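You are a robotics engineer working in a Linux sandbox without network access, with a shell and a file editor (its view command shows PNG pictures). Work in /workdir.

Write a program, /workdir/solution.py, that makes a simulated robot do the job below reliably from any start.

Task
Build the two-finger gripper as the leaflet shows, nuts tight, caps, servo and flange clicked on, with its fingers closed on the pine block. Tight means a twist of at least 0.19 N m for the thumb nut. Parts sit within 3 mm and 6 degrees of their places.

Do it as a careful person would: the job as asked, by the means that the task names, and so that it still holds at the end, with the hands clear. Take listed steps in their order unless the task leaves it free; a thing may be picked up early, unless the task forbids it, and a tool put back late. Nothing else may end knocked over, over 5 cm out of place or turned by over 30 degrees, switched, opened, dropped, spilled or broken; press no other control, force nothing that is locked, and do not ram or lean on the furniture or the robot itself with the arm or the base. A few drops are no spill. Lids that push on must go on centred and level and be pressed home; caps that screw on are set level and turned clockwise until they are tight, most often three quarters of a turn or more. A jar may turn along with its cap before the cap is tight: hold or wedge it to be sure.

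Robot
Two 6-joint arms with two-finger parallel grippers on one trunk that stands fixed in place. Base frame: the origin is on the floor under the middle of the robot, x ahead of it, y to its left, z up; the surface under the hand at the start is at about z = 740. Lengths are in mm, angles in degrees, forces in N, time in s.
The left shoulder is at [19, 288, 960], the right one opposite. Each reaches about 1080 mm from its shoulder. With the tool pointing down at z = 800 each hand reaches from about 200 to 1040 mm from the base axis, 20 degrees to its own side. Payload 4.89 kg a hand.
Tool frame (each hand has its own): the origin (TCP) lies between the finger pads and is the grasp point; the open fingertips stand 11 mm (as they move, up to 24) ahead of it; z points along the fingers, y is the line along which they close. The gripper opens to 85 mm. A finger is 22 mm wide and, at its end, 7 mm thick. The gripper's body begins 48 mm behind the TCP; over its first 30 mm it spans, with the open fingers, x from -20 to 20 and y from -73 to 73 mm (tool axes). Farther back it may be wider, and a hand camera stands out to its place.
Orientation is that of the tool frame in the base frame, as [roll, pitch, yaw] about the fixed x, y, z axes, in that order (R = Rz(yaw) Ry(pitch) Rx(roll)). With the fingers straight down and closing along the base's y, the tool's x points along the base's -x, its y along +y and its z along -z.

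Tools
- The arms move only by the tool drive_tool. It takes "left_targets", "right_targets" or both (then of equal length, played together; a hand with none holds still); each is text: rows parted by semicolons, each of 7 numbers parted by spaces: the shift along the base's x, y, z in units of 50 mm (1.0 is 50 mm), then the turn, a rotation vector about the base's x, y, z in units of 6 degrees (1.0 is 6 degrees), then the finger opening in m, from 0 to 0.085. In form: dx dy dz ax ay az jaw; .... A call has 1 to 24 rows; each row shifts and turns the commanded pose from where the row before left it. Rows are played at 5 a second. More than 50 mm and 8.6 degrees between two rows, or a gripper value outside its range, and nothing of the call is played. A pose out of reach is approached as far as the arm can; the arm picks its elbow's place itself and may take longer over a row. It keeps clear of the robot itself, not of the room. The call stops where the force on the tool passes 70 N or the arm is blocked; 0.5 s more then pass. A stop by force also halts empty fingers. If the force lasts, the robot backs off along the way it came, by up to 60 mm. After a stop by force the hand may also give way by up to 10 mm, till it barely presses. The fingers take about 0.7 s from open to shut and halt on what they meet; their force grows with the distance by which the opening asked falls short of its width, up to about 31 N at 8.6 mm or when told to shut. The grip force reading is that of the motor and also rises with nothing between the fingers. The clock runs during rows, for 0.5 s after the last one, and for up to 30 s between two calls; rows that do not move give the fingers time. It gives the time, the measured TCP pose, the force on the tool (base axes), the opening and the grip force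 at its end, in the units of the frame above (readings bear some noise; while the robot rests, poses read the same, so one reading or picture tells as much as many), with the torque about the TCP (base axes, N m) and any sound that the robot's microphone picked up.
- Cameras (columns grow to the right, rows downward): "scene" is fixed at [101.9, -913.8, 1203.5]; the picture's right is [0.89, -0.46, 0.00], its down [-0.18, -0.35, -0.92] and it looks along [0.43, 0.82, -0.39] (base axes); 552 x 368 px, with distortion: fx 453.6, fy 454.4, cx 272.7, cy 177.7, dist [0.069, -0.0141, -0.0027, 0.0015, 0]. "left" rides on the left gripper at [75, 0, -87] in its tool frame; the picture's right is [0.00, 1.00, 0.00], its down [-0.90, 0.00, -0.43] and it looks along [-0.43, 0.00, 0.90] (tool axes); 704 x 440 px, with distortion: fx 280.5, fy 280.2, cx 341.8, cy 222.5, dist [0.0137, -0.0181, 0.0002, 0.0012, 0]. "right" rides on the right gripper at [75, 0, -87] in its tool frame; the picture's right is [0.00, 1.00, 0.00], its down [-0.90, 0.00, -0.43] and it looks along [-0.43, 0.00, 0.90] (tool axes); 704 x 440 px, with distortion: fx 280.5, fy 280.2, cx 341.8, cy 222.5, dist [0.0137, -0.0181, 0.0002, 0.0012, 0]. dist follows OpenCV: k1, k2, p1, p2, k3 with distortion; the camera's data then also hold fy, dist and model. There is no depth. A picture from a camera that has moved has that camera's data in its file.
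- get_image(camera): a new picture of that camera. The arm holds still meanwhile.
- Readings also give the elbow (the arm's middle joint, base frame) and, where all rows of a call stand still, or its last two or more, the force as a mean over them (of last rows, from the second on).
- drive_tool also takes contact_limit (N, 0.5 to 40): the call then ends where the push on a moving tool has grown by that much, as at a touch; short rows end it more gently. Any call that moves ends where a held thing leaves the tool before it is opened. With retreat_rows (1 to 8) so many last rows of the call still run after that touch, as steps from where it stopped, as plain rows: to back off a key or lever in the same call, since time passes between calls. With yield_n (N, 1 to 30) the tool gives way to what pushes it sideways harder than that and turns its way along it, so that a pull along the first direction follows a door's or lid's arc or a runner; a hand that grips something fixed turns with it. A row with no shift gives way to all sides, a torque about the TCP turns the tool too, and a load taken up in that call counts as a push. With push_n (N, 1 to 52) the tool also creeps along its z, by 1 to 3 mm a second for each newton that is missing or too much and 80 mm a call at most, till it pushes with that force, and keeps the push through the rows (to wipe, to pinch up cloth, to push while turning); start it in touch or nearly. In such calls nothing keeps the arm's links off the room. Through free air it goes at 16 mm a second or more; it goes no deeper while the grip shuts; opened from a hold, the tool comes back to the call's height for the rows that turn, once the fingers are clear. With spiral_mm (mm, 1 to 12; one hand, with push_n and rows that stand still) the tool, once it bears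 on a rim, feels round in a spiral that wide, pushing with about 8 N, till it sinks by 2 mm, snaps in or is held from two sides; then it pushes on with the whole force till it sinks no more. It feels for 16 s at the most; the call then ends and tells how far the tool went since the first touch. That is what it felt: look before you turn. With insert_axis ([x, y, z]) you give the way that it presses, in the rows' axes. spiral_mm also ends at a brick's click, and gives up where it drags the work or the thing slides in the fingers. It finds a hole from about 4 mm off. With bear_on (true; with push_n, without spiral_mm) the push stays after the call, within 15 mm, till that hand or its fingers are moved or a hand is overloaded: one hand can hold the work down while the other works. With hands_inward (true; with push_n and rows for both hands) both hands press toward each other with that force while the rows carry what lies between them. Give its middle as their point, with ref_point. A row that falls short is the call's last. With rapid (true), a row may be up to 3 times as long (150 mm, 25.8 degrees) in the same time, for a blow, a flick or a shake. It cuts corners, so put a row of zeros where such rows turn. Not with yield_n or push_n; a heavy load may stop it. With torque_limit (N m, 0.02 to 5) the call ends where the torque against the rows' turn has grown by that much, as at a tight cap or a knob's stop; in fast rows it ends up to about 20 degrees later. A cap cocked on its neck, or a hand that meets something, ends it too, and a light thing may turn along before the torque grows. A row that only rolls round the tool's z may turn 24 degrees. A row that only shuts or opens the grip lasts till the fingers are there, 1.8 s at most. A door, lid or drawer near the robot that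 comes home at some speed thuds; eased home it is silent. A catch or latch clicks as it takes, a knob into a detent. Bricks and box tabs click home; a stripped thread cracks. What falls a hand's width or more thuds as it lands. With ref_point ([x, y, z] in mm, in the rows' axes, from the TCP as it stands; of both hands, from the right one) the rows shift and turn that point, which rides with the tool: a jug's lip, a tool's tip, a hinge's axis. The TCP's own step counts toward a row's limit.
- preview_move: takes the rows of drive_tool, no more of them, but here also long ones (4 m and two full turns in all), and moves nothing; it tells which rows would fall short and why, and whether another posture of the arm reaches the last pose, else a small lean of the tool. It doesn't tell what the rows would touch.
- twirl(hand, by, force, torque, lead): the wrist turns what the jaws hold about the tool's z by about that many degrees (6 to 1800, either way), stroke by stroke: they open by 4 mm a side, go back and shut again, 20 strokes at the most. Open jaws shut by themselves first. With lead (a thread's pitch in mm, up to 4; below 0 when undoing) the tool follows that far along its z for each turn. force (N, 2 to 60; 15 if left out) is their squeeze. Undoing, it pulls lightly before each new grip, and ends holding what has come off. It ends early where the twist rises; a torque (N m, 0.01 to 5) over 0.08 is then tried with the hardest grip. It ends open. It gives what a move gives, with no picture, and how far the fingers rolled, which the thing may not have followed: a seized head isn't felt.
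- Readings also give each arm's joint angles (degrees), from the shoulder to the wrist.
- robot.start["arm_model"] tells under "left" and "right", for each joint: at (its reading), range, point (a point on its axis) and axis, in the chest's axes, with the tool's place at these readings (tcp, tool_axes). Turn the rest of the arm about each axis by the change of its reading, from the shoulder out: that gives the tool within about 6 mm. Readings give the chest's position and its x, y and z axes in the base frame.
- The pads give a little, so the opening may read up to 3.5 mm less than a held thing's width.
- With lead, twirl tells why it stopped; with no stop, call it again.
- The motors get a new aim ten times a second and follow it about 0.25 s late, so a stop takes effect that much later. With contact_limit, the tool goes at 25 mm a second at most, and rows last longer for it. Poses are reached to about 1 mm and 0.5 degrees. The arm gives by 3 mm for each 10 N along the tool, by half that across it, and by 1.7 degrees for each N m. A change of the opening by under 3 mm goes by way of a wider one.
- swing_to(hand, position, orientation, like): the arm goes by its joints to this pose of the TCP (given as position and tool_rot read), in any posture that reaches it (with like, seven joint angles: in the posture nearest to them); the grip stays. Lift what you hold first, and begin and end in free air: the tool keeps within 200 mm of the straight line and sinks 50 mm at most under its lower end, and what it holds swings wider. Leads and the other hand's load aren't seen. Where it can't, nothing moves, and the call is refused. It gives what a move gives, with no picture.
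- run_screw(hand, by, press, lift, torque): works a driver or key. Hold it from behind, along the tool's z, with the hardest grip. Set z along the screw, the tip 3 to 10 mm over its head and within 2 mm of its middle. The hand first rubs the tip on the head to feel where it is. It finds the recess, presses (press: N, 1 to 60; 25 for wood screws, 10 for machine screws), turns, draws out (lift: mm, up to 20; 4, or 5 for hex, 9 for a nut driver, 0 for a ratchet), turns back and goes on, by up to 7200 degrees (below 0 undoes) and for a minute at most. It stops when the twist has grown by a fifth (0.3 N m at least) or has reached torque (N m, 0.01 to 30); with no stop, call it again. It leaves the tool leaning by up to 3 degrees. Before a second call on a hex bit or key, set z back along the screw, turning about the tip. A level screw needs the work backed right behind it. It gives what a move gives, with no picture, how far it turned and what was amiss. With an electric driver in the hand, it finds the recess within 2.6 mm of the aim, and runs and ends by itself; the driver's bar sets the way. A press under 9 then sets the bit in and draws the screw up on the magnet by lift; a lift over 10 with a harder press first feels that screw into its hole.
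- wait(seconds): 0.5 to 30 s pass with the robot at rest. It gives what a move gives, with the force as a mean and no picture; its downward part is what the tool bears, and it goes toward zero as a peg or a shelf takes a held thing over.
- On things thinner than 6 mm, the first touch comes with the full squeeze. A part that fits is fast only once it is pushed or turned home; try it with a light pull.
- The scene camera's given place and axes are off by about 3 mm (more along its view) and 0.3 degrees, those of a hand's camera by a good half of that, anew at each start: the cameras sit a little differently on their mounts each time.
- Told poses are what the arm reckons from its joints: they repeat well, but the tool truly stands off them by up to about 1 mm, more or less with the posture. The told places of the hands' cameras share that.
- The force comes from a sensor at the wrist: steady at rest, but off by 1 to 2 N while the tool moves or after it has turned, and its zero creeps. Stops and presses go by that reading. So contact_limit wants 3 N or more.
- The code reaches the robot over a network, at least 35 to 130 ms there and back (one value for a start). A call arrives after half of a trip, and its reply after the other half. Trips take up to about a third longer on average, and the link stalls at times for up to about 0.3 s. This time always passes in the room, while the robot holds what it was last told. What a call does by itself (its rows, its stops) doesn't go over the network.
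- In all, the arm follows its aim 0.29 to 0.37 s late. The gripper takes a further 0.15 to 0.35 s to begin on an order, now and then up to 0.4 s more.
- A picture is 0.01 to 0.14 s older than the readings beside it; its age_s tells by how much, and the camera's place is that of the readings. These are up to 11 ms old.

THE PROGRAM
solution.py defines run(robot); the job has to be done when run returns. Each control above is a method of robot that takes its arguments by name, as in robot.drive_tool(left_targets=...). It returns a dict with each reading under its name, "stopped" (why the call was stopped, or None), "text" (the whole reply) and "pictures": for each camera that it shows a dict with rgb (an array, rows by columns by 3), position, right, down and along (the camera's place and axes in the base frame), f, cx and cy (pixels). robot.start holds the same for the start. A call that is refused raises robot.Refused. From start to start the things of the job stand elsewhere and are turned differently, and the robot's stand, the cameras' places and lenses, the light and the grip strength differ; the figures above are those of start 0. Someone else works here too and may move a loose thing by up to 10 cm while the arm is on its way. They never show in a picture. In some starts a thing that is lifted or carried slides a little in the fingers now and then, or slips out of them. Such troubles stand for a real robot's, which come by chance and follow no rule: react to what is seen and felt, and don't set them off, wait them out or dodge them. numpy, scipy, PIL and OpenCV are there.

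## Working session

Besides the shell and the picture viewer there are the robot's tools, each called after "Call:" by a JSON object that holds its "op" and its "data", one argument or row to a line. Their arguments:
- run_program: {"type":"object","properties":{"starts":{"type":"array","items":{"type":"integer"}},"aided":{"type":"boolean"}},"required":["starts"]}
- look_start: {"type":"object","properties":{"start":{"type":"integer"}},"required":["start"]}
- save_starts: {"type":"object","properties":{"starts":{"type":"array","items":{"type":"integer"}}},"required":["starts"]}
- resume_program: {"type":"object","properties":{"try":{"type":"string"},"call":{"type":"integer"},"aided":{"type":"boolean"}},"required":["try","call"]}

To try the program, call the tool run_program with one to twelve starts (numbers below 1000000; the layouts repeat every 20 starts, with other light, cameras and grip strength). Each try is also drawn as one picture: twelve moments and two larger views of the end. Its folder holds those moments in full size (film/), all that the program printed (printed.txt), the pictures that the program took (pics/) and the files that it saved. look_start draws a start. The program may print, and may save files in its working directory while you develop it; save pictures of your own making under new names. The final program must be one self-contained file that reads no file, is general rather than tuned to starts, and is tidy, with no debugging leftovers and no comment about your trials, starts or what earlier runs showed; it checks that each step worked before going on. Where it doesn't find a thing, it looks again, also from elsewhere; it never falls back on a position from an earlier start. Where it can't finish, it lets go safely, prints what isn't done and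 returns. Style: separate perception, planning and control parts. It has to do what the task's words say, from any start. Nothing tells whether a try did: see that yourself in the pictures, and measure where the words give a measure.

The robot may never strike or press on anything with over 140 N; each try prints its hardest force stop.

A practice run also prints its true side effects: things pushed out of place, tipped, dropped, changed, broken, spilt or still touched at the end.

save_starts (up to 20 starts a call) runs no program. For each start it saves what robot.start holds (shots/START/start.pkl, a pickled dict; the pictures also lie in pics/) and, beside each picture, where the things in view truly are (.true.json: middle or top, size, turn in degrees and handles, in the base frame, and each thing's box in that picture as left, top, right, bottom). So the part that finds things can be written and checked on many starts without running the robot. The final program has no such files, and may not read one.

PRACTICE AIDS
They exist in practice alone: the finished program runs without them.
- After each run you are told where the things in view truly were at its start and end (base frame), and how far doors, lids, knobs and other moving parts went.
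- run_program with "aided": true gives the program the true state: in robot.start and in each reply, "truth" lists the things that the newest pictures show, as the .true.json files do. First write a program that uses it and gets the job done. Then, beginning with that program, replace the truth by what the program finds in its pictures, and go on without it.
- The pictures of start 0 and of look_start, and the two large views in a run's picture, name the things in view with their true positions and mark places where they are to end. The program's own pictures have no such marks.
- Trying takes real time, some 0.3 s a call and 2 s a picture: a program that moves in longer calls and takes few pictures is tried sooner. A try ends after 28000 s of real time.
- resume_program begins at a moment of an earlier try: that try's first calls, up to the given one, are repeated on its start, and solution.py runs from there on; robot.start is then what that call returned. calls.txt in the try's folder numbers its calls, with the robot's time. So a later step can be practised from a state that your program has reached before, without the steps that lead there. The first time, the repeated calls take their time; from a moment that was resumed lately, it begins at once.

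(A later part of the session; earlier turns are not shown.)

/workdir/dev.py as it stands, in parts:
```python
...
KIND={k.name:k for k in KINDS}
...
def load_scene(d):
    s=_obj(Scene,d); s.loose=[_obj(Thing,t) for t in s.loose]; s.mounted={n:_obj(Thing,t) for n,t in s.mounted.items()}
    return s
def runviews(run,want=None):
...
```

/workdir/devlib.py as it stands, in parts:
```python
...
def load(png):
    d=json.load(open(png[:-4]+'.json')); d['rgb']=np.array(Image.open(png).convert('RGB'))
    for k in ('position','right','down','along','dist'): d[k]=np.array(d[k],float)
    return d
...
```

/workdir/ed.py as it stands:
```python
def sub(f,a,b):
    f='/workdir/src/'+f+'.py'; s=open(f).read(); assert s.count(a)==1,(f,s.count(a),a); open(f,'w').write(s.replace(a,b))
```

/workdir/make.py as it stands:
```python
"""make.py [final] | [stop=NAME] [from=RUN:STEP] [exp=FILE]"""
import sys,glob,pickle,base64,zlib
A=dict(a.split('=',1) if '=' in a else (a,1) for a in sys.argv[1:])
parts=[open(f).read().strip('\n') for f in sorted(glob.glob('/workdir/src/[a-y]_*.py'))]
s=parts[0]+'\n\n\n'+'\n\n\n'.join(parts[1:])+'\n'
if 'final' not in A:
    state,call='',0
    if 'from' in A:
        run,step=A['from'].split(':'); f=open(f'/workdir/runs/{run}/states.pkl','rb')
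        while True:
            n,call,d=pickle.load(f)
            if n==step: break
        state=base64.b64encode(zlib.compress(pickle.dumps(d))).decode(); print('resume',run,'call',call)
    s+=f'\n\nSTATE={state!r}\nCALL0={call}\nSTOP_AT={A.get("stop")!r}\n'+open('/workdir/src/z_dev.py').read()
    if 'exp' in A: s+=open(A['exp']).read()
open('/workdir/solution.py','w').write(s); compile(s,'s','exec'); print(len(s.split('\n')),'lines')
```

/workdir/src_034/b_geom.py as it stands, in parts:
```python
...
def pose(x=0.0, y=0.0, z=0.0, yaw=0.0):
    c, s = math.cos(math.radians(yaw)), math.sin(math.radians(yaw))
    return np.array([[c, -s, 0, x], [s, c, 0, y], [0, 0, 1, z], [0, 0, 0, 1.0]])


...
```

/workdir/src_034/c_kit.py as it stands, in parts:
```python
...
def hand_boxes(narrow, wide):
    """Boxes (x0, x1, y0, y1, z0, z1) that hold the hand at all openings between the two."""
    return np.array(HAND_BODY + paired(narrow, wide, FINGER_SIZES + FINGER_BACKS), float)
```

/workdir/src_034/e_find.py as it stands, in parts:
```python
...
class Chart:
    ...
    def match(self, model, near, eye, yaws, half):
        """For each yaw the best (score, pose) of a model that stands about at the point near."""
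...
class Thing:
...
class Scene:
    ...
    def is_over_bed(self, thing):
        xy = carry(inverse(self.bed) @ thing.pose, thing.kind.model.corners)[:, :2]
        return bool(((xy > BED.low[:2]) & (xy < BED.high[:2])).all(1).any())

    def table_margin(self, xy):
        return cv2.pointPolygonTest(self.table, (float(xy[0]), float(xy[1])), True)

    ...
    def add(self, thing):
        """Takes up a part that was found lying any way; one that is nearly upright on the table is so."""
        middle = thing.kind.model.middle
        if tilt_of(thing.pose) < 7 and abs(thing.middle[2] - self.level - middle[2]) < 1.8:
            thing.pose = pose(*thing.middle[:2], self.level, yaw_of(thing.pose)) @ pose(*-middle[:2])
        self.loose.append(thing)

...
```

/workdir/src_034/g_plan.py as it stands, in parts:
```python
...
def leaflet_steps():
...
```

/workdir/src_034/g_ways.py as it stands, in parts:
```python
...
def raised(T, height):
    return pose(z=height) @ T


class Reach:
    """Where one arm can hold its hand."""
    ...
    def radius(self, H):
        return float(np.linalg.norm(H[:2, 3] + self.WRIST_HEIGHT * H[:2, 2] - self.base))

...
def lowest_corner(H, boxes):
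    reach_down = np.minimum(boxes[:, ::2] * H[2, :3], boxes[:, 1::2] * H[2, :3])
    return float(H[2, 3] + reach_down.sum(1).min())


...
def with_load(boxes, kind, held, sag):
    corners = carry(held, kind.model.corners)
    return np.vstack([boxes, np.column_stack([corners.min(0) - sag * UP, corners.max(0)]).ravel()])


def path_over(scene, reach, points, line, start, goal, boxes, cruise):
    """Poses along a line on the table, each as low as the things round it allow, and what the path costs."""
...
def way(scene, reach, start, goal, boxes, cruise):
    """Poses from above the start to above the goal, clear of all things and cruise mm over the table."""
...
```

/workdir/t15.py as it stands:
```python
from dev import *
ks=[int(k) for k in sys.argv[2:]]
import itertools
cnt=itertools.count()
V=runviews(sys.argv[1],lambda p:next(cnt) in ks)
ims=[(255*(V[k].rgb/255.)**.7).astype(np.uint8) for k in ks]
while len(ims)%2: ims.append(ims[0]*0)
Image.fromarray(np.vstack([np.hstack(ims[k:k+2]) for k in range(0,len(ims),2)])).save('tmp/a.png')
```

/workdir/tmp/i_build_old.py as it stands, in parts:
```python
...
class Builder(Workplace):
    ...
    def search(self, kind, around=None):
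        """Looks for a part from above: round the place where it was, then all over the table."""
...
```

View /workdir/tmp/a.png

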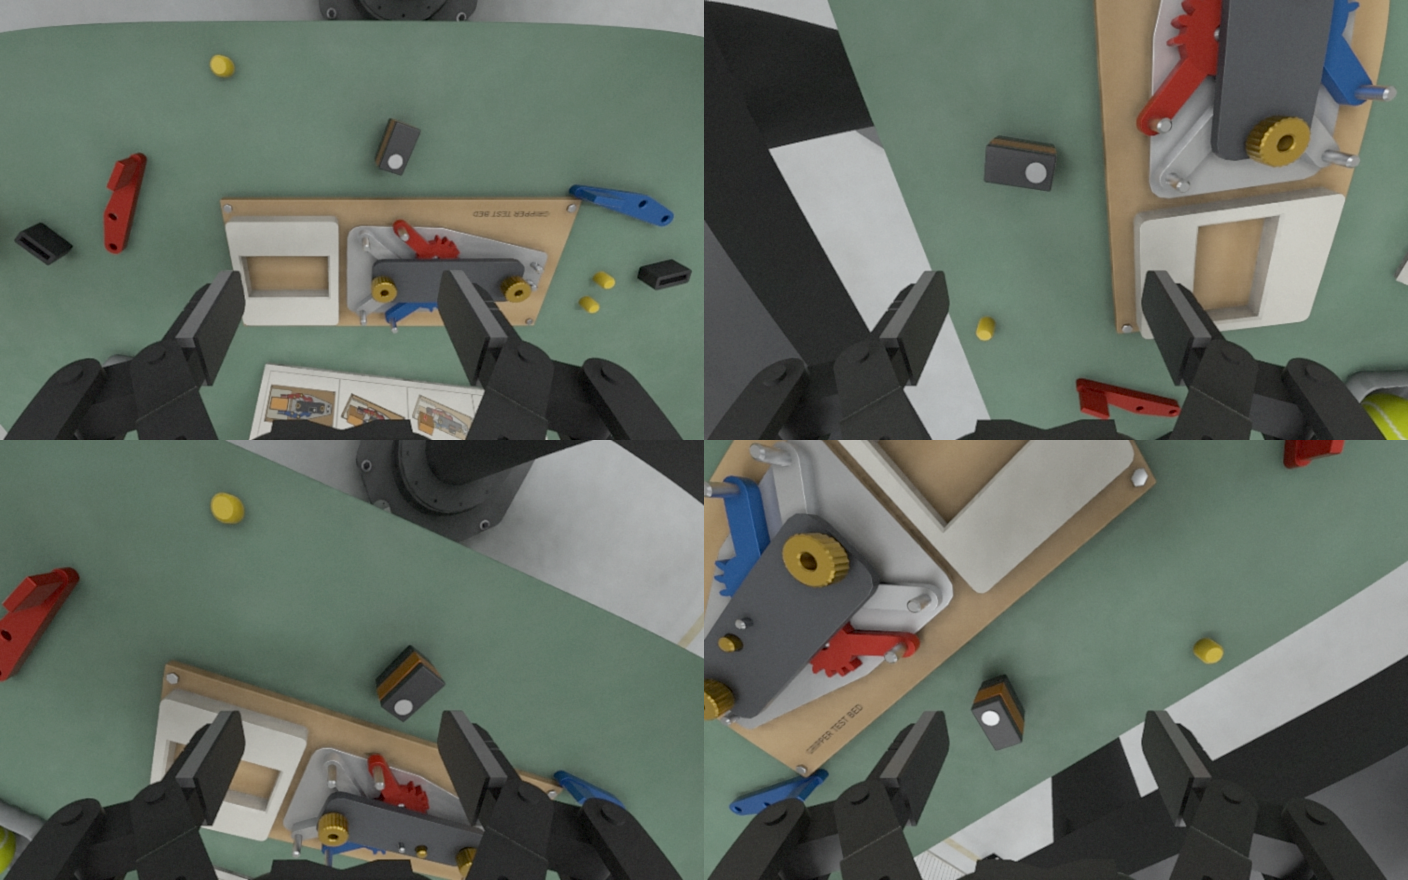

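```bash
cd /workdir && cat src/f_lost.py
```

```text
# ======================================================================================
# Perception: a part that has fallen and may lie any way, on the table or on other things
# ======================================================================================

class Sketch:
    """A few of a model's edge samples, the sharp ones rather than the flat, and points of its body."""

    def __init__(self, model, random, count=170):
        sharp = np.clip(1.5 * np.linalg.norm(model.n1 - model.n2, axis=1), 0.25, 1)
        sharp[(model.n1 == model.n2).all(1)] = 1
        chance = np.cumsum(sharp * model.as_outline)
        index = np.searchsorted(chance, (np.arange(count) + random.random(count)) * chance[-1] / count)
        self.points, self.tangents, self.n1, self.n2 = (np.float32(rows[index]) for rows in (
            model.points, model.tangents, model.n1, model.n2))
        self.as_outline = np.float32(1 / sharp[index])
        self.as_crease = np.float32(self.as_outline * model.as_crease[index] / model.as_outline[index])
        cloud = random.uniform(model.low, model.high, (3000, 3))
        self.body = np.float32(cloud[model.holds(cloud)][:32])
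        self.levers = np.sqrt(self.body.var(0).sum() - self.body.var(0))


class Traces:
    """What a picture shows that the known things don't explain: a model's paints, and edges."""

    def __init__(self, view, table, things, model):
        self.view = view
        labels = np.float32(np.where(table, 0, MIRROR))
        for k, (other, T) in enumerate(things):
            stencil = other.draw(np.zeros(labels.shape, np.uint8), lambda points, T=T: view.project(carry(T, points)))
            labels[stencil > 0] = 16.0 * k + stencil[stencil > 0]
        plain = cv2.morphologyEx(labels, cv2.MORPH_GRADIENT, np.ones((4, 4))) == 0
        colours = np.dstack(log_colours(cv2.GaussianBlur(view.rgb.astype(np.float32), (0, 0), 0.8))) * (1, 1, 0.3)
        for label in np.unique(labels):
            colours[labels == label] -= np.median(colours[labels == label], 0)
        strange = ramp(np.linalg.norm(colours, axis=2), 0.08, 0.25) * np.where(plain & (labels % 16 != MIRROR), 1, 0.2)
        paint = np.max([view.paints[paint] for paint in model.paints], 0) * (0.4 + 0.6 * strange) - 0.5
        gx, gy = (cv2.Sobel(view.tones, cv2.CV_32F, *order, scale=1 / 8) for order in ((1, 0), (0, 1)))
        energy = (gx * gx + gy * gy).sum(2)
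        ridge = (energy / (cv2.dilate(energy, np.ones((3, 3))) + 1e-6)) ** 2 * np.where(plain, 1, 0.3) / (energy + 0.12)
        layers = [paint, ridge * (gy * gy - gx * gx).sum(2), -2 * ridge * (gx * gy).sum(2)]
        self.layers = self.sharp = np.float32(np.dstack(layers) * view.free[..., None])

    def blur(self, width):
        """Spreads the traces over about that many pixels, each edge keeping its height."""
        self.layers = cv2.GaussianBlur(self.sharp, (0, 0), width) * np.float32((1, 1.5 * width, 1.5 * width))

    def _at(self, q):
        uv = np.float32(self.view.pixels(q))
        return cv2.remap(self.layers, uv[..., 0], uv[..., 1], cv2.INTER_LINEAR)

    def paint_at(self, points):
        return self._at(carry(inverse(self.view.place), points))[..., 0]

    def score(self, sketch, poses, with_edges):
        """How well the traces go with the sketched model at each of many poses."""
        T = np.float32(inverse(self.view.place) @ poses)
        turn, shift = T[:, :3, :3].transpose(0, 2, 1), T[:, None, :3, 3]
        score = self._at(sketch.body @ turn + shift)[..., 0].mean(1)
        if with_edges:
            eye = -(shift @ T[:, :3, :3])[:, 0]
            a, b = (eye @ normal.T > (normal * sketch.points).sum(1) for normal in (sketch.n1, sketch.n2))
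            weight = np.where(a != b, sketch.as_outline, sketch.as_crease * a)
            q, t = sketch.points @ turn + shift, sketch.tangents @ turn
            dx, dy = (t[..., k] - q[..., k] / np.maximum(q[..., 2], 1) * t[..., 2] for k in (0, 1))
            length, found = np.hypot(dx, dy) + 1e-3, self._at(q)
            met = ((dx * dx - dy * dy) * found[..., 1] + 2 * dx * dy * found[..., 2]) / length
            score += (weight * met).sum(1) / ((weight * length).sum(1) + 1e-3)
        return score


class Hunt:
    """Searches a patch of the scene for a part in any pose: many poses are tried, the best bettered."""

    RADIUS, CELL, HALF = 150.0, 2.0, 130
    FAIR, SURE = 0.42, 0.6

    def __init__(self, scene, views, kind, site):
        self.level, self.views, self.kind, self.site = scene.level, views, kind, np.array(site[:2], float)
        self.leaflet, self.random = scene.leaflet, np.random.default_rng(0)
        self.beside = scene.standing_near(site, self.RADIUS + kind.model.radius + 60)
        self.sketch = Sketch(kind.model, self.random)
        self.faces = ConvexHull(kind.model.corners - self.sketch.body.mean(0)).equations
        self.traces = [Traces(view, scene.table_in(view), self.beside, kind.model) for view in views]
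        self.heights = np.zeros((2 * self.HALF, 2 * self.HALF), np.uint8)
        for model, T in self.beside:
            for solid in model.solids if model is not LEAFLET else ():
                rings = [carry(T, solid.at_height(ring, solid.z1)) for ring in (solid.outline, *solid.holes)]
                layer = np.zeros_like(self.heights)
                for k, ring in enumerate(rings):
                    fill(layer, self._cells(ring), 0 if k else max(0.0, ring[:, 2].max() - self.level))
                self.heights = np.maximum(self.heights, layer)

    def _cells(self, points):
        return (points[..., :2] - self.site) / self.CELL + self.HALF

    def _resting_turns(self, count=2000):
        """Turns in which the part might have come to rest: upright, on a face of its hull, or leaning."""
        rays = self.random.normal(size=(count, 3))
        down = self.faces[(rays @ self.faces[:, :3].T / -self.faces[:, 3]).argmax(1), :3]
        down[:count // 3] = -UP
        down += self.random.normal(0, 0.2, down.shape) * (self.random.random((count, 1)) < 0.4)
        return Rotation.from_euler("zy", np.column_stack([-np.arctan2(down[:, 1], down[:, 0]),
                                                          np.arctan2(np.hypot(down[:, 0], down[:, 1]), -down[:, 2])]))

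    def _ground(self, points):
        """The height of what stands under each point."""
        at = np.clip(np.round(self._cells(points)).astype(int), 0, 2 * self.HALF - 1)
        return self.level + self.heights[at[..., 1], at[..., 0]]

    def _places(self, count):
        """Places of the patch, the thicker the more of the part's paint the pictures show over them."""
        xy = self.site + self.random.uniform(-self.RADIUS, self.RADIUS, (400, 500, 2))
        points = np.dstack([xy, self._ground(xy) + self.random.uniform(2, self.kind.model.high[2], xy.shape[:2])])
        chance = np.exp(6 * np.mean([traces.paint_at(points) for traces in self.traces], 0, float)).ravel()
        return self.random.choice(xy.reshape(-1, 2), count, p=chance / chance.sum())

    def _scattered(self, resting, places):
        """These turns at any yaw, each over one of the places and set down on what stands there."""
        count = len(resting)
        turns = Rotation.from_euler("z", self.random.uniform(0, 2 * math.pi, (count, 1))) * resting
        poses = np.tile(np.eye(4), (count, 1, 1))
        poses[:, :3, :3] = turns.as_matrix()
        poses[:, :2, 3] = places - turns.apply(self.random.choice(self.sketch.body, count))[:, :2]
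        feet = self.sketch.points[::6] @ poses[:, :3, :3].transpose(0, 2, 1) + poses[:, None, :3, 3]
        poses[:, 2, 3] = (self._ground(feet) - feet[..., 2]).max(1)
        return poses

    def _shaken(self, poses, size, copies):
        """Copies of each pose, all but the first shifted and turned a little."""
        shape, middle = (len(poses), copies, 6), self.kind.model.middle
        change = self.random.normal(0, size, shape) * (self.random.random(shape) < 0.5)
        change[:, 0] = 0
        turns = Rotation.from_rotvec(0.7 * change[..., 3:].reshape(-1, 3) / self.sketch.levers)
        nudges = np.tile(np.eye(4), (len(turns), 1, 1))
        nudges[:, :3, :3] = turns.as_matrix()
        nudges[:, :3, 3] = change[..., :3].reshape(-1, 3) + middle - turns.apply(middle)
        return poses.repeat(copies, 0) @ nudges

    def _blur(self, width):
        for traces in self.traces:
            traces.blur(width)

    def _scores(self, poses, with_edges=True):
        scores = [np.mean([traces.score(self.sketch, batch, with_edges) for traces in self.traces], 0)
                  - (self._unlikeliness(batch) if with_edges else 0)
                  for batch in np.array_split(poses, 1 + len(poses) // 500)]
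        return np.concatenate(scores)

    def _unlikeliness(self, poses):
        """A cost for poses that sink into the table, hang in the air, lean on nothing or stand inside the leaflet."""
        feet = self.sketch.points[::2] @ poses[:, :3, :3].transpose(0, 2, 1) + poses[:, None, :3, 3]
        ground = self._ground(feet)
        sunk, afloat = self.level - feet[..., 2].min(1), (feet[..., 2] - ground).min(1)
        lean = np.degrees(np.arccos((poses[:, 2, :3] @ -self.faces[:, :3].T).max(1).clip(-1, 1)))
        unpropped = (ground.max(1) == self.level) * (0.008 * (lean - 6).clip(0, 12) + 0.03 * (afloat - 2.5).clip(0, 3))
        inside = LEAFLET.holds(carry(inverse(self.leaflet), feet.mean(1)))
        return 0.12 * (sunk - 1.5).clip(0) + 0.01 * (afloat - 8).clip(0) + unpropped + 0.5 * inside

    def _best_apart(self, poses, scores, count, cell):
        """The best poses, of which no two are nearly alike."""
        poses = poses[np.argsort(-scores)]
        marks = [poses[:, :3] @ np.append(self.kind.model.middle, 1), 12 * poses[:, :3, 2]]
        if self.kind.period == 360:
            marks.append(12 * poses[:, :3, 0])
        first = np.unique(np.round(np.hstack(marks) / cell), axis=0, return_index=True)[1]
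        return poses[np.sort(first)[:count]]

    def _candidates(self):
        self._blur(3)
        resting = Rotation.concatenate([self._resting_turns() for _ in range(5)])
        batches = (self._scattered(resting, places) for places in np.split(self._places(50 * len(resting)), 50))
        poses = np.vstack([batch[np.argsort(-self._scores(batch, False))[:600]] for batch in batches])
        scores = self._scores(poses)
        for count, size in zip(np.geomspace(2000, 50, 26).astype(int), np.geomspace(4, 0.6, 26)):
            self._blur(1 + 0.6 * size)
            copies = 4 + 2500 // count
            poses = self._shaken(self._best_apart(poses, scores, count, 3), size, copies)
            scores = self._scores(poses).reshape(-1, copies)
            poses, scores = poses[scores.argmax(1) + copies * np.arange(len(scores))], scores.max(1)
        return self._best_apart(poses, scores, 8, 6)

    def best(self):
        """A grade, and the part in its likeliest pose."""
        model = self.kind.model
        fits = [fit_pose(self.views, model, T, (2, 2, 2, 5, 5, 5), (3, 2, 1.5), self.beside, T @ twist(model.middle))
                for T in self._candidates()]
        poses, supports = (np.array(column) for column in zip(*fits))
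        grades = np.sqrt(self._scores(poses).clip(0) * supports) - (0.5 - supports).clip(0)
        alike = [poses[grades.argmax()] @ twist(model.middle, turn) @ twist(-model.middle) for turn in self.kind.flips]
        return grades.max(), Thing(self.kind, min(alike, key=tilt_of))
```

```bash
cd /workdir && awk '/STEP flange/{on=1} /TROUBLE/{if(on)exit} on' runs/034_start91/trace.txt | tail -2 | cut -c1-420; cat > t38.py <<'EOF'
from dev import *
import itertools
ks=[int(k) for k in sys.argv[2:]]
cnt=itertools.count()
V=runviews(sys.argv[1],lambda p:next(cnt) in ks)
ims=[cv2.resize((255*(V[k].rgb/255.)**.55).astype(np.uint8),None,fx=.62,fy=.62,interpolation=cv2.INTER_AREA) for k in ks]
while len(ims)%3: ims.append(ims[0]*0)
Image.fromarray(np.vstack([np.hstack(ims[k:k+3]) for k in range(0,len(ims),3)])).save('tmp/a.png')
EOF
python t38.py 034_start91 69 70 71 73 74 75 78 79 80
```

```text
   282 t791.4 r  n2 d[ 0.  0. 14.] w[0. 0. 0.] j32.0 {'contact_limit': 14} -> [ 355.  -228.5  781.8] y141.1 F [-0.2, 0.5, -1.3] M [-0.06, -0.05, 0.0] o 44.1 23.3  
   283 t794.7 r  n21 d[139.27 281.53  43.64] w[ -0.28  -0.02 -51.27] j32.0  -> [372.5 -89.6 834.6] y120.0 F [-0.7, 1.5, -0.1] M [-0.2, -0.08, 0.01] o 32.1 0.1 STOP heard: thud, thud | stopped in row 12 (right hand): the held thing left the tool; the commanded pose is now the measured one
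```

View /workdir/tmp/a.png

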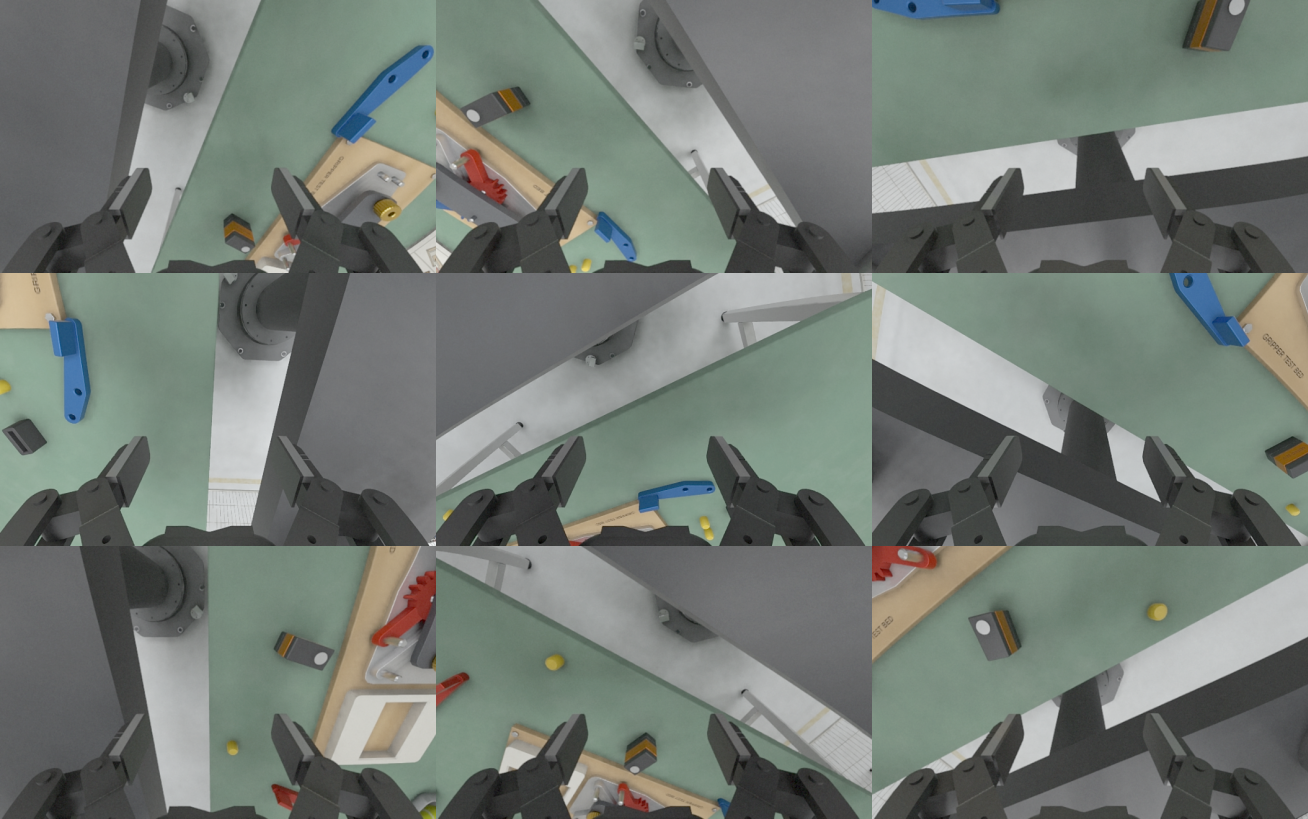

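```bash
cd /workdir && cat > t39.py <<'EOF'
import re,glob,sys,numpy as np
rows=[];seen=set()
for f in sorted(glob.glob('runs/0[12-3]*/trace.txt')):
    L=open(f).read().split('\n'); pickz=None; prev=None
    for i,l in enumerate(L):
        m=re.search(r'd\[(.*?)\] w.* -> \[(.*?)\]',l)
        if m:
            p=np.array(m[2].split(),float); d=np.array(m[1].split(),float)
            if re.search(r'd\[\s*0\.\s+0\.\s+(14|30)\.\s*\]',l) and 'contact_limit' in l: pickz=p[2]-d[2]
            if 'left the tool' in l and pickz:
                h=next((re.match(r'\s*hunt (.*) site \[(.*?)\] -> \[(.*?)\].*tilt (\d+) low (\S+) grade (\S+)',x) for x in L[i:i+40] if x.startswith(' hunt')),None)
                if h and np.linalg.norm(d[:2])>5:
                    q=np.array(h[3].split(),float); u=d[:2]/np.linalg.norm(d[:2]); e=q[:2]-np.array(h[2].split(),float)
                    key=(f.split('/')[1].split('_')[1],h[1],round(p[0]/5),round(p[1]/5))
                    if key in seen: continue
                    seen.add(key); rows.append((p[2]-pickz,h[1],e@u,np.cross(u,e),int(h[4]),float(h[5]),float(h[6]),f.split('/')[1].replace('_start',':')))
rows.sort()
for lo,hi in ((0,25),(25,45),(45,70),(70,200)):
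    R=[r for r in rows if lo<=r[0]<hi and r[6]>.42]
    if R: print(lo,hi,len(R),'dist',np.percentile([np.hypot(r[2],r[3]) for r in R],[50,90,100]).round(),'lateral',np.percentile([abs(r[3]) for r in R],[50,90,100]).round(),'tipped',sum(r[4]>20 for r in R))
for r in rows:
    if abs(r[3])>45 or r[6]<=.42: print(f'h{r[0]:.0f} {r[1]} along {r[2]:.0f} lat {r[3]:.0f} tilt {r[4]} low {r[5]} g{r[6]} {r[7]}')
EOF
python t39.py 2>/dev/null; grep -n "def table_margin" -A8 src/e_find.py
```

```text
0 25 16 dist [27. 62. 77.] lateral [19. 42. 73.] tipped 7
25 45 14 dist [28. 39. 55.] lateral [ 7. 18. 25.] tipped 1
45 70 16 dist [ 33.  70. 115.] lateral [ 5. 38. 60.] tipped 4
70 200 2 dist [36. 40. 41.] lateral [12. 19. 21.] tipped 1
h12 pivot cap along 15 lat 73 tilt 89 low 1.8 g0.98 028:62
h15 gear cover along 58 lat -51 tilt 0 low 0.1 g0.77 027:9
h52 pivot cap along 47 lat 60 tilt 1 low 0.0 g1.02 021:47
h67 flange along 31 lat -164 tilt 40 low 9.9 g0.13 034:91
155:    def table_margin(self, xy):
156-        return cv2.pointPolygonTest(self.table, (float(xy[0]), float(xy[1])), True)
157-
158-    def table_in(self, view):
159-        """The pixels that look at the table."""
160-        rim = np.insert(subdivided(self.table[:, 0], 20), 2, self.level, axis=1)
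161-        rim = rim[carry(inverse(view.place), rim)[:, 2] > 20]
162-        table = np.zeros(view.free.shape, np.uint8)
163-        fill(table, cv2.convexHull(view.project(rim).astype(np.float32))[:, 0], 1)
```

```bash
cd /workdir && cat dev.py | head -40; grep -n "way(" src/*.py
```

```text
import sys,pickle,glob,time,json
for f in sorted(glob.glob('/workdir/src/[a-y]_*.py')): exec(compile(open(f).read(),f,'exec'))
from devlib import loadlog,sheet
from PIL import Image
np.set_printoptions(precision=2,suppress=True,linewidth=200)
def oldview(p):
    H=np.eye(4); H[:3,:3]=p['R']; H[:3,3]=p['tcp']; H=H@TOOL_TO_HAND
    T=np.eye(4); u,_,vt=np.linalg.svd(np.column_stack([p['right'],p['down'],p['along']])); T[:3,:3]=u@vt; T[:3,3]=p['position']
    v=View(p,T,H,p['opening']); v.side=p['hand']; v.tag=p['tag']; return v
def survey(s):
    V=[oldview(p) for p in loadlog(f'{"007" if s<10 else "008"}_start{s}')]
    for h in ('left','right'):
        t=np.median([v.table_tint() for v in V if v.side==h],0)
        for v in V:
            if v.side==h: v.sort_paints(t)
    return V
def overlay(v,items,size=500,full=False,gamma=.7):
    ms=[EdgeMatch(v,m,inverse(v.place)@T,2,[(a,inverse(v.place)@b) for a,b in o]) for m,T,o in items]
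    uv=np.vstack([m.uv for m in ms])
    if len(uv)==0: return np.zeros((size,size,3),np.uint8)
    c=(uv.max(0)+uv.min(0))/2; r=np.ptp(uv,axis=0).max()/2+10; dim=np.array([size,size]); s=size/2/r
    if full: c=np.array([352,220.]); s=size/704; dim=np.array([size,int(440*s)])
    im=cv2.warpAffine(v.rgb,np.array([[s,0,dim[0]/2-s*c[0]],[0,s,dim[1]/2-s*c[1]]]),tuple(int(d) for d in dim),flags=cv2.INTER_CUBIC)
    im=(255*(im/255.)**gamma).astype(np.uint8)
    for m in ms:
        for p,o,st in zip(m.uv,m.offset,m.strength):
            q=(p-c)*s+dim/2; cv2.circle(im,(int(q[0]*8),int(q[1]*8)),6,(0,255,255) if abs(o)<.7 and st>.3 else (255,0,255),-1,cv2.LINE_AA,3)
    return im
KIND={k.name:k for k in KINDS}
def _obj(cls,d):
    o=cls.__new__(cls); o.__dict__.update(d)
    if 'kind' in d: o.kind=KIND[d['kind']]
    return o
def cached(s):
    S=_obj(Scene,pickle.load(open(f'/workdir/tmp/scene{s}.pkl','rb'))); S.loose=[Thing(KIND[n],T) for n,T in S.loose]; return S
def load_scene(d):
    s=_obj(Scene,d); s.loose=[_obj(Thing,t) for t in s.loose]; s.mounted={n:_obj(Thing,t) for n,t in s.mounted.items()}
    return s
def runviews(run,want=None):
    f=open(f'/workdir/runs/{run}/views.pkl','rb'); out=[]
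src/g_ways.py:147:def way(scene, reach, start, goal, boxes, cruise):
src/i_work.py:22:        return way(self.scene, arm.reach, arm.aim, goal, arm.boxes, 12 if arm.load else 110)
```

```bash
cd /workdir && export OMP_NUM_THREADS=1 && cp src/g_ways.py tmp/g_ways_old.py && python - <<'EOF'
from ed import sub
sub('g_ways', '''def path_over(scene, reach, points, line, start, goal, boxes, cruise):
    """Poses along a line on the table, each as low as the things round it allow, and what the path costs."""
''', '''def path_over(scene, reach, points, line, start, goal, boxes, laden):
    """Poses along a line on the table, each as low as the things round it allow, and what the path costs.

    A load is carried low and well inside the table's edge, so that it stays on the table if it falls.
    """
    cruise = 12 if laden else 110
''')
sub('g_ways', '''    cost += 50 * sum(scene.table_margin(H[:2, 3]) < 40 or reach.radius(H) > reach.FARTHEST for H in path[1:-1])
''', '''    margins = np.array([scene.table_margin(H[:2, 3]) for H in path])
    cost += 50 * sum(margin < 40 or reach.radius(H) > reach.FARTHEST for margin, H in zip(margins[1:-1], path[1:-1]))
    cost += laden * np.clip(110 + heights - on_table - margins, 0, None).sum() / 15
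''')
sub('g_ways', '''def way(scene, reach, start, goal, boxes, cruise):
    """Poses from above the start to above the goal, clear of all things and cruise mm over the table."""
''', '''def way(scene, reach, start, goal, boxes, laden):
    """Poses from above the start to above the goal, clear of all things."""
''')
sub('g_ways', '''points, line, start, goal, boxes, cruise))''', '''points, line, start, goal, boxes, laden))''')
sub('i_work', '''arm.boxes, 12 if arm.load else 110)''', '''arm.boxes, arm.load is not None)''')
EOF
cat > t40.py <<'EOF'
from dev import *
G=dict(globals()); exec(open('tmp/g_ways_old.py').read(),G); oldway=G['way']
steps={s.name:s for s in leaflet_steps()}; out=[]
for run in sys.argv[1:]:
    f=open(f'runs/{run}/views.pkl','rb'); last=None
    while True:
        try: p=pickle.load(f)
        except EOFError: break
        if p['caller'][0]=='take': last=p
        elif p['caller'][0]=='line_up' and last is not None:
            st=p['state']; S=load_scene(st['scene']); L=st['load']; kind=KIND[L['kind']]; reach=Reach((60,420 if p['side']=='left' else -420))
            boxes=with_load(hand_boxes(p['opening'],p['opening']),kind,L['held'],12); a=raised(last['hand'],14); b=raised(p['hand']@pose(-steps[p['step']].peek),19); last=None
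            r=[]
            for fn,arg in ((oldway,12),(way,True)):
                t=time.time(); P=fn(S,reach,a,b,boxes,arg); t=time.time()-t
                h=np.array([lowest_corner(H,boxes)+12-S.level for H in P]); m=np.array([S.table_margin(H[:2,3]) for H in P]); xy=np.array([H[:2,3] for H in P]); ds=np.append(np.linalg.norm(np.diff(xy,axis=0),axis=1),0)
                bed=np.array([S.is_over_bed(Thing(kind,H@L['held'])) for H in P])
                r.append((ds.sum(),(ds*np.exp(-m/(18+.2*h))).sum(),(ds*h).sum()/ds.sum(),(ds*bed).sum(),t))
            out.append(r)
            if run.endswith('x'): print(p['step'],np.array(r))
out=np.array(out); print(len(out),'len, risk, height, over bed, secs'); print(out.mean(0)); print('changed',(abs(out[:,0,0]-out[:,1,0])>1).sum(),'max len ratio',(out[:,1,0]/out[:,0,0]).max(),'max secs',out[:,:,4].max(0))
EOF
python t40.py 034_start{88,89,90,91,93,94} 030_start{80,83,85,87}
```

```text
180 len, risk, height, over bed, secs
[[339.65   2.55  45.66 141.14   0.36]
 [333.52   1.48  46.65 156.63   0.36]]
changed 37 max len ratio 1.268275124143724 max secs [0.75 0.75]
```

```bash
cd /workdir
n=$(grep -E "LOOK" runs/034_start99/trace.txt | tail -1 | awk '{print $3}'); python t15.py 034_start99 $((n-1)) $n
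```

```text
(no output)
```

View /workdir/tmp/a.png

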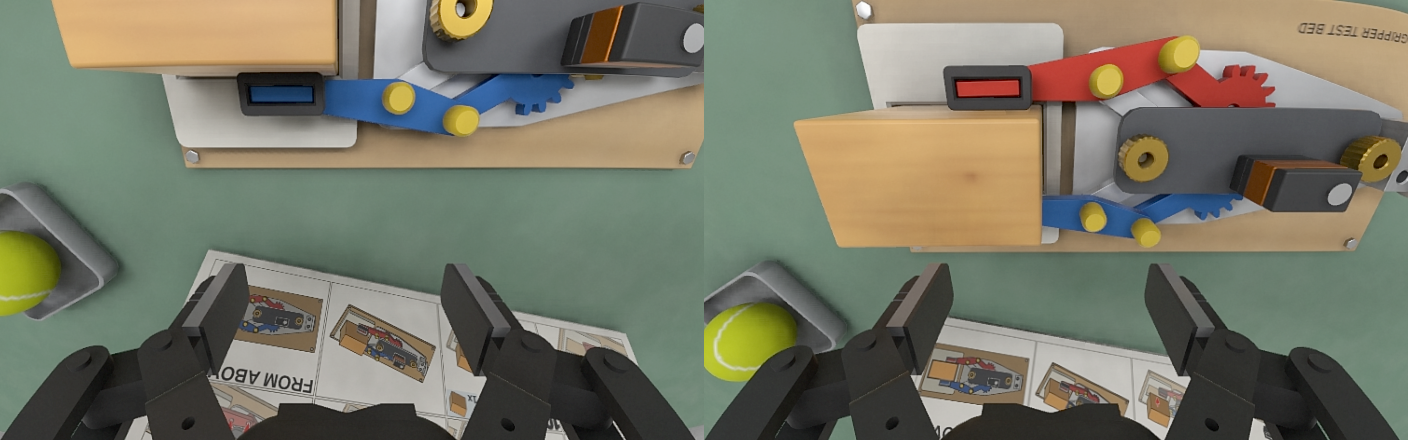

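```bash
cd /workdir && python make.py final && awk 'length>120{print FILENAME": "FNR}' solution.py; python - <<'EOF'
import ast,re,collections
src=open('solution.py').read(); tree=ast.parse(src)
words=collections.Counter(re.findall(r'[A-Za-z_]\w*',src))
defs=set()
for n in ast.walk(tree):
    if isinstance(n,(ast.FunctionDef,ast.ClassDef)): defs.add(n.name)
    elif isinstance(n,ast.Name) and isinstance(n.ctx,ast.Store): defs.add(n.id)
    elif isinstance(n,ast.Attribute) and isinstance(n.ctx,ast.Store): defs.add(n.attr)
    elif isinstance(n,ast.alias): defs.add((n.asname or n.name).split('.')[0])
print('used once:',[d for d in defs if words[d]<2 and not d.startswith('__')])
for f in ast.walk(tree):
    if isinstance(f,ast.FunctionDef):
        loads={n.id for n in ast.walk(f) if isinstance(n,ast.Name) and isinstance(n.ctx,ast.Load)}
        un=[n.id for n in ast.walk(f) if isinstance(n,ast.Name) and isinstance(n.ctx,ast.Store) and n.id not in loads and n.id!='_']+[a.arg for a in f.args.args if a.arg not in loads and a.arg!='self']
        if un: print(f.name,un)
EOF
grep -n -i -E "open\(|pickle|truth|debug|trial|aided|start [0-9]|dlog|print\(" solution.py; sed -n 1,18p solution.py; grep -n "^# [A-Z]" solution.py | cut -c1-110
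```

```text
2536 lines
used once: []
913:        trials = []
931:            trials.append((score, kind, best))
935:                trials.append((score, kind, T))
936:        top = max([score for score, _, _ in trials], default=0)
937:        judged = [(kind,) + self.judge(views, kind, T) for score, kind, T in trials if score > max(0.4, top - 0.2)]
2530:        print(f"Stopped: {trouble}. Not done: {', '.join(left + ['closing the fingers'])}.")
2535:        print(f"The hands aren't clear: {trouble}.")
"""Builds the two-finger gripper kit on its test bed and closes it on the pine block.

The file has four parts: geometry (the kit's shapes), perception, planning and control.
Lengths are in mm, angles in degrees, forces in N. Poses are 4 x 4 matrices.
"""
import functools
import itertools
import math
import re

import cv2
import numpy as np
from scipy.spatial import ConvexHull
from scipy.spatial.transform import Rotation


# ======================================================================================
# Geometry
18:# Geometry
274:# The kit. The bed's frame lies on the table between the gear pins, with x toward the
426:# The hand's frame lies in the TCP with z up the fingers and the camera toward -x.
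459:# Perception: pictures and the fitting of models to their edges
665:# Perception: finding things on the table
943:# Perception: the camera's mount, the bed and the held part from close by
1032:# Perception: a part that has fallen and may lie any way, on the table or on other things
1224:# Planning: the leaflet's steps
1354:# Planning: reach, room and ways
1522:# Planning: grasps
1727:# Control: one arm
1961:# Control: both arms at the table
2099:# Control: finding, taking and leaving parts
2243:# Control: the job
```

```bash
cd /workdir && grep -c "matches" src/e_find.py; sed -i 's/\btrials\b/matches/g' src/e_find.py && python make.py final && awk 'length>120{print FILENAME": "FNR}' solution.py; sed -n 908,938p solution.py; rm -rf src_035; cp -r src src_035; cp solution.py tmp/final_035.py
```

```text
0
2536 lines

    def _identify(self, views, view, paints, pixels):
        """The part that explains a patch of paint best, with its grade."""
        eye = view.place[:3, 3]
        free = view.free & ~view.covered_by(self.standing())
        matches = []
        for kind in KINDS:
            model = kind.model
            if model.paints[0] not in paints:
                continue
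            spread = view.on_level(pixels, self.level + model.middle[2])[:, :2]
            near = np.append(spread.mean(0), self.level)
            size = view.covered_by([(model, pose(*near) @ pose(*-model.middle[:2]))]).sum()
            if not 0.3 * size < len(pixels) < 3 * size:
                continue
            cell = max(0.7, model.radius / 26)
            half = int((model.radius + 0.7 * model.high[2]) / cell) + 5
            margin = half * cell + 8
            low, high = np.percentile(spread, (12, 88), axis=0)
            chart = Chart([view], self.level + model.middle[2], low - margin, high + margin, cell,
                          model.paints, free)
            found = chart.match(model, near, eye, np.arange(0, max(kind.period, 1), 7.5), half)
            score, best = max(found, key=lambda item: item[0])
            matches.append((score, kind, best))
            turned = [item for item in found if abs(wrap(yaw_of(item[1]) - yaw_of(best))) > 100]
            if turned:
                score, T = max(turned, key=lambda item: item[0])
                matches.append((score, kind, T))
        top = max([score for score, _, _ in matches], default=0)
        judged = [(kind,) + self.judge(views, kind, T) for score, kind, T in matches if score > max(0.4, top - 0.2)]
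        return max([(grade, Thing(kind, T)) for kind, T, grade in judged if grade is not None],
```

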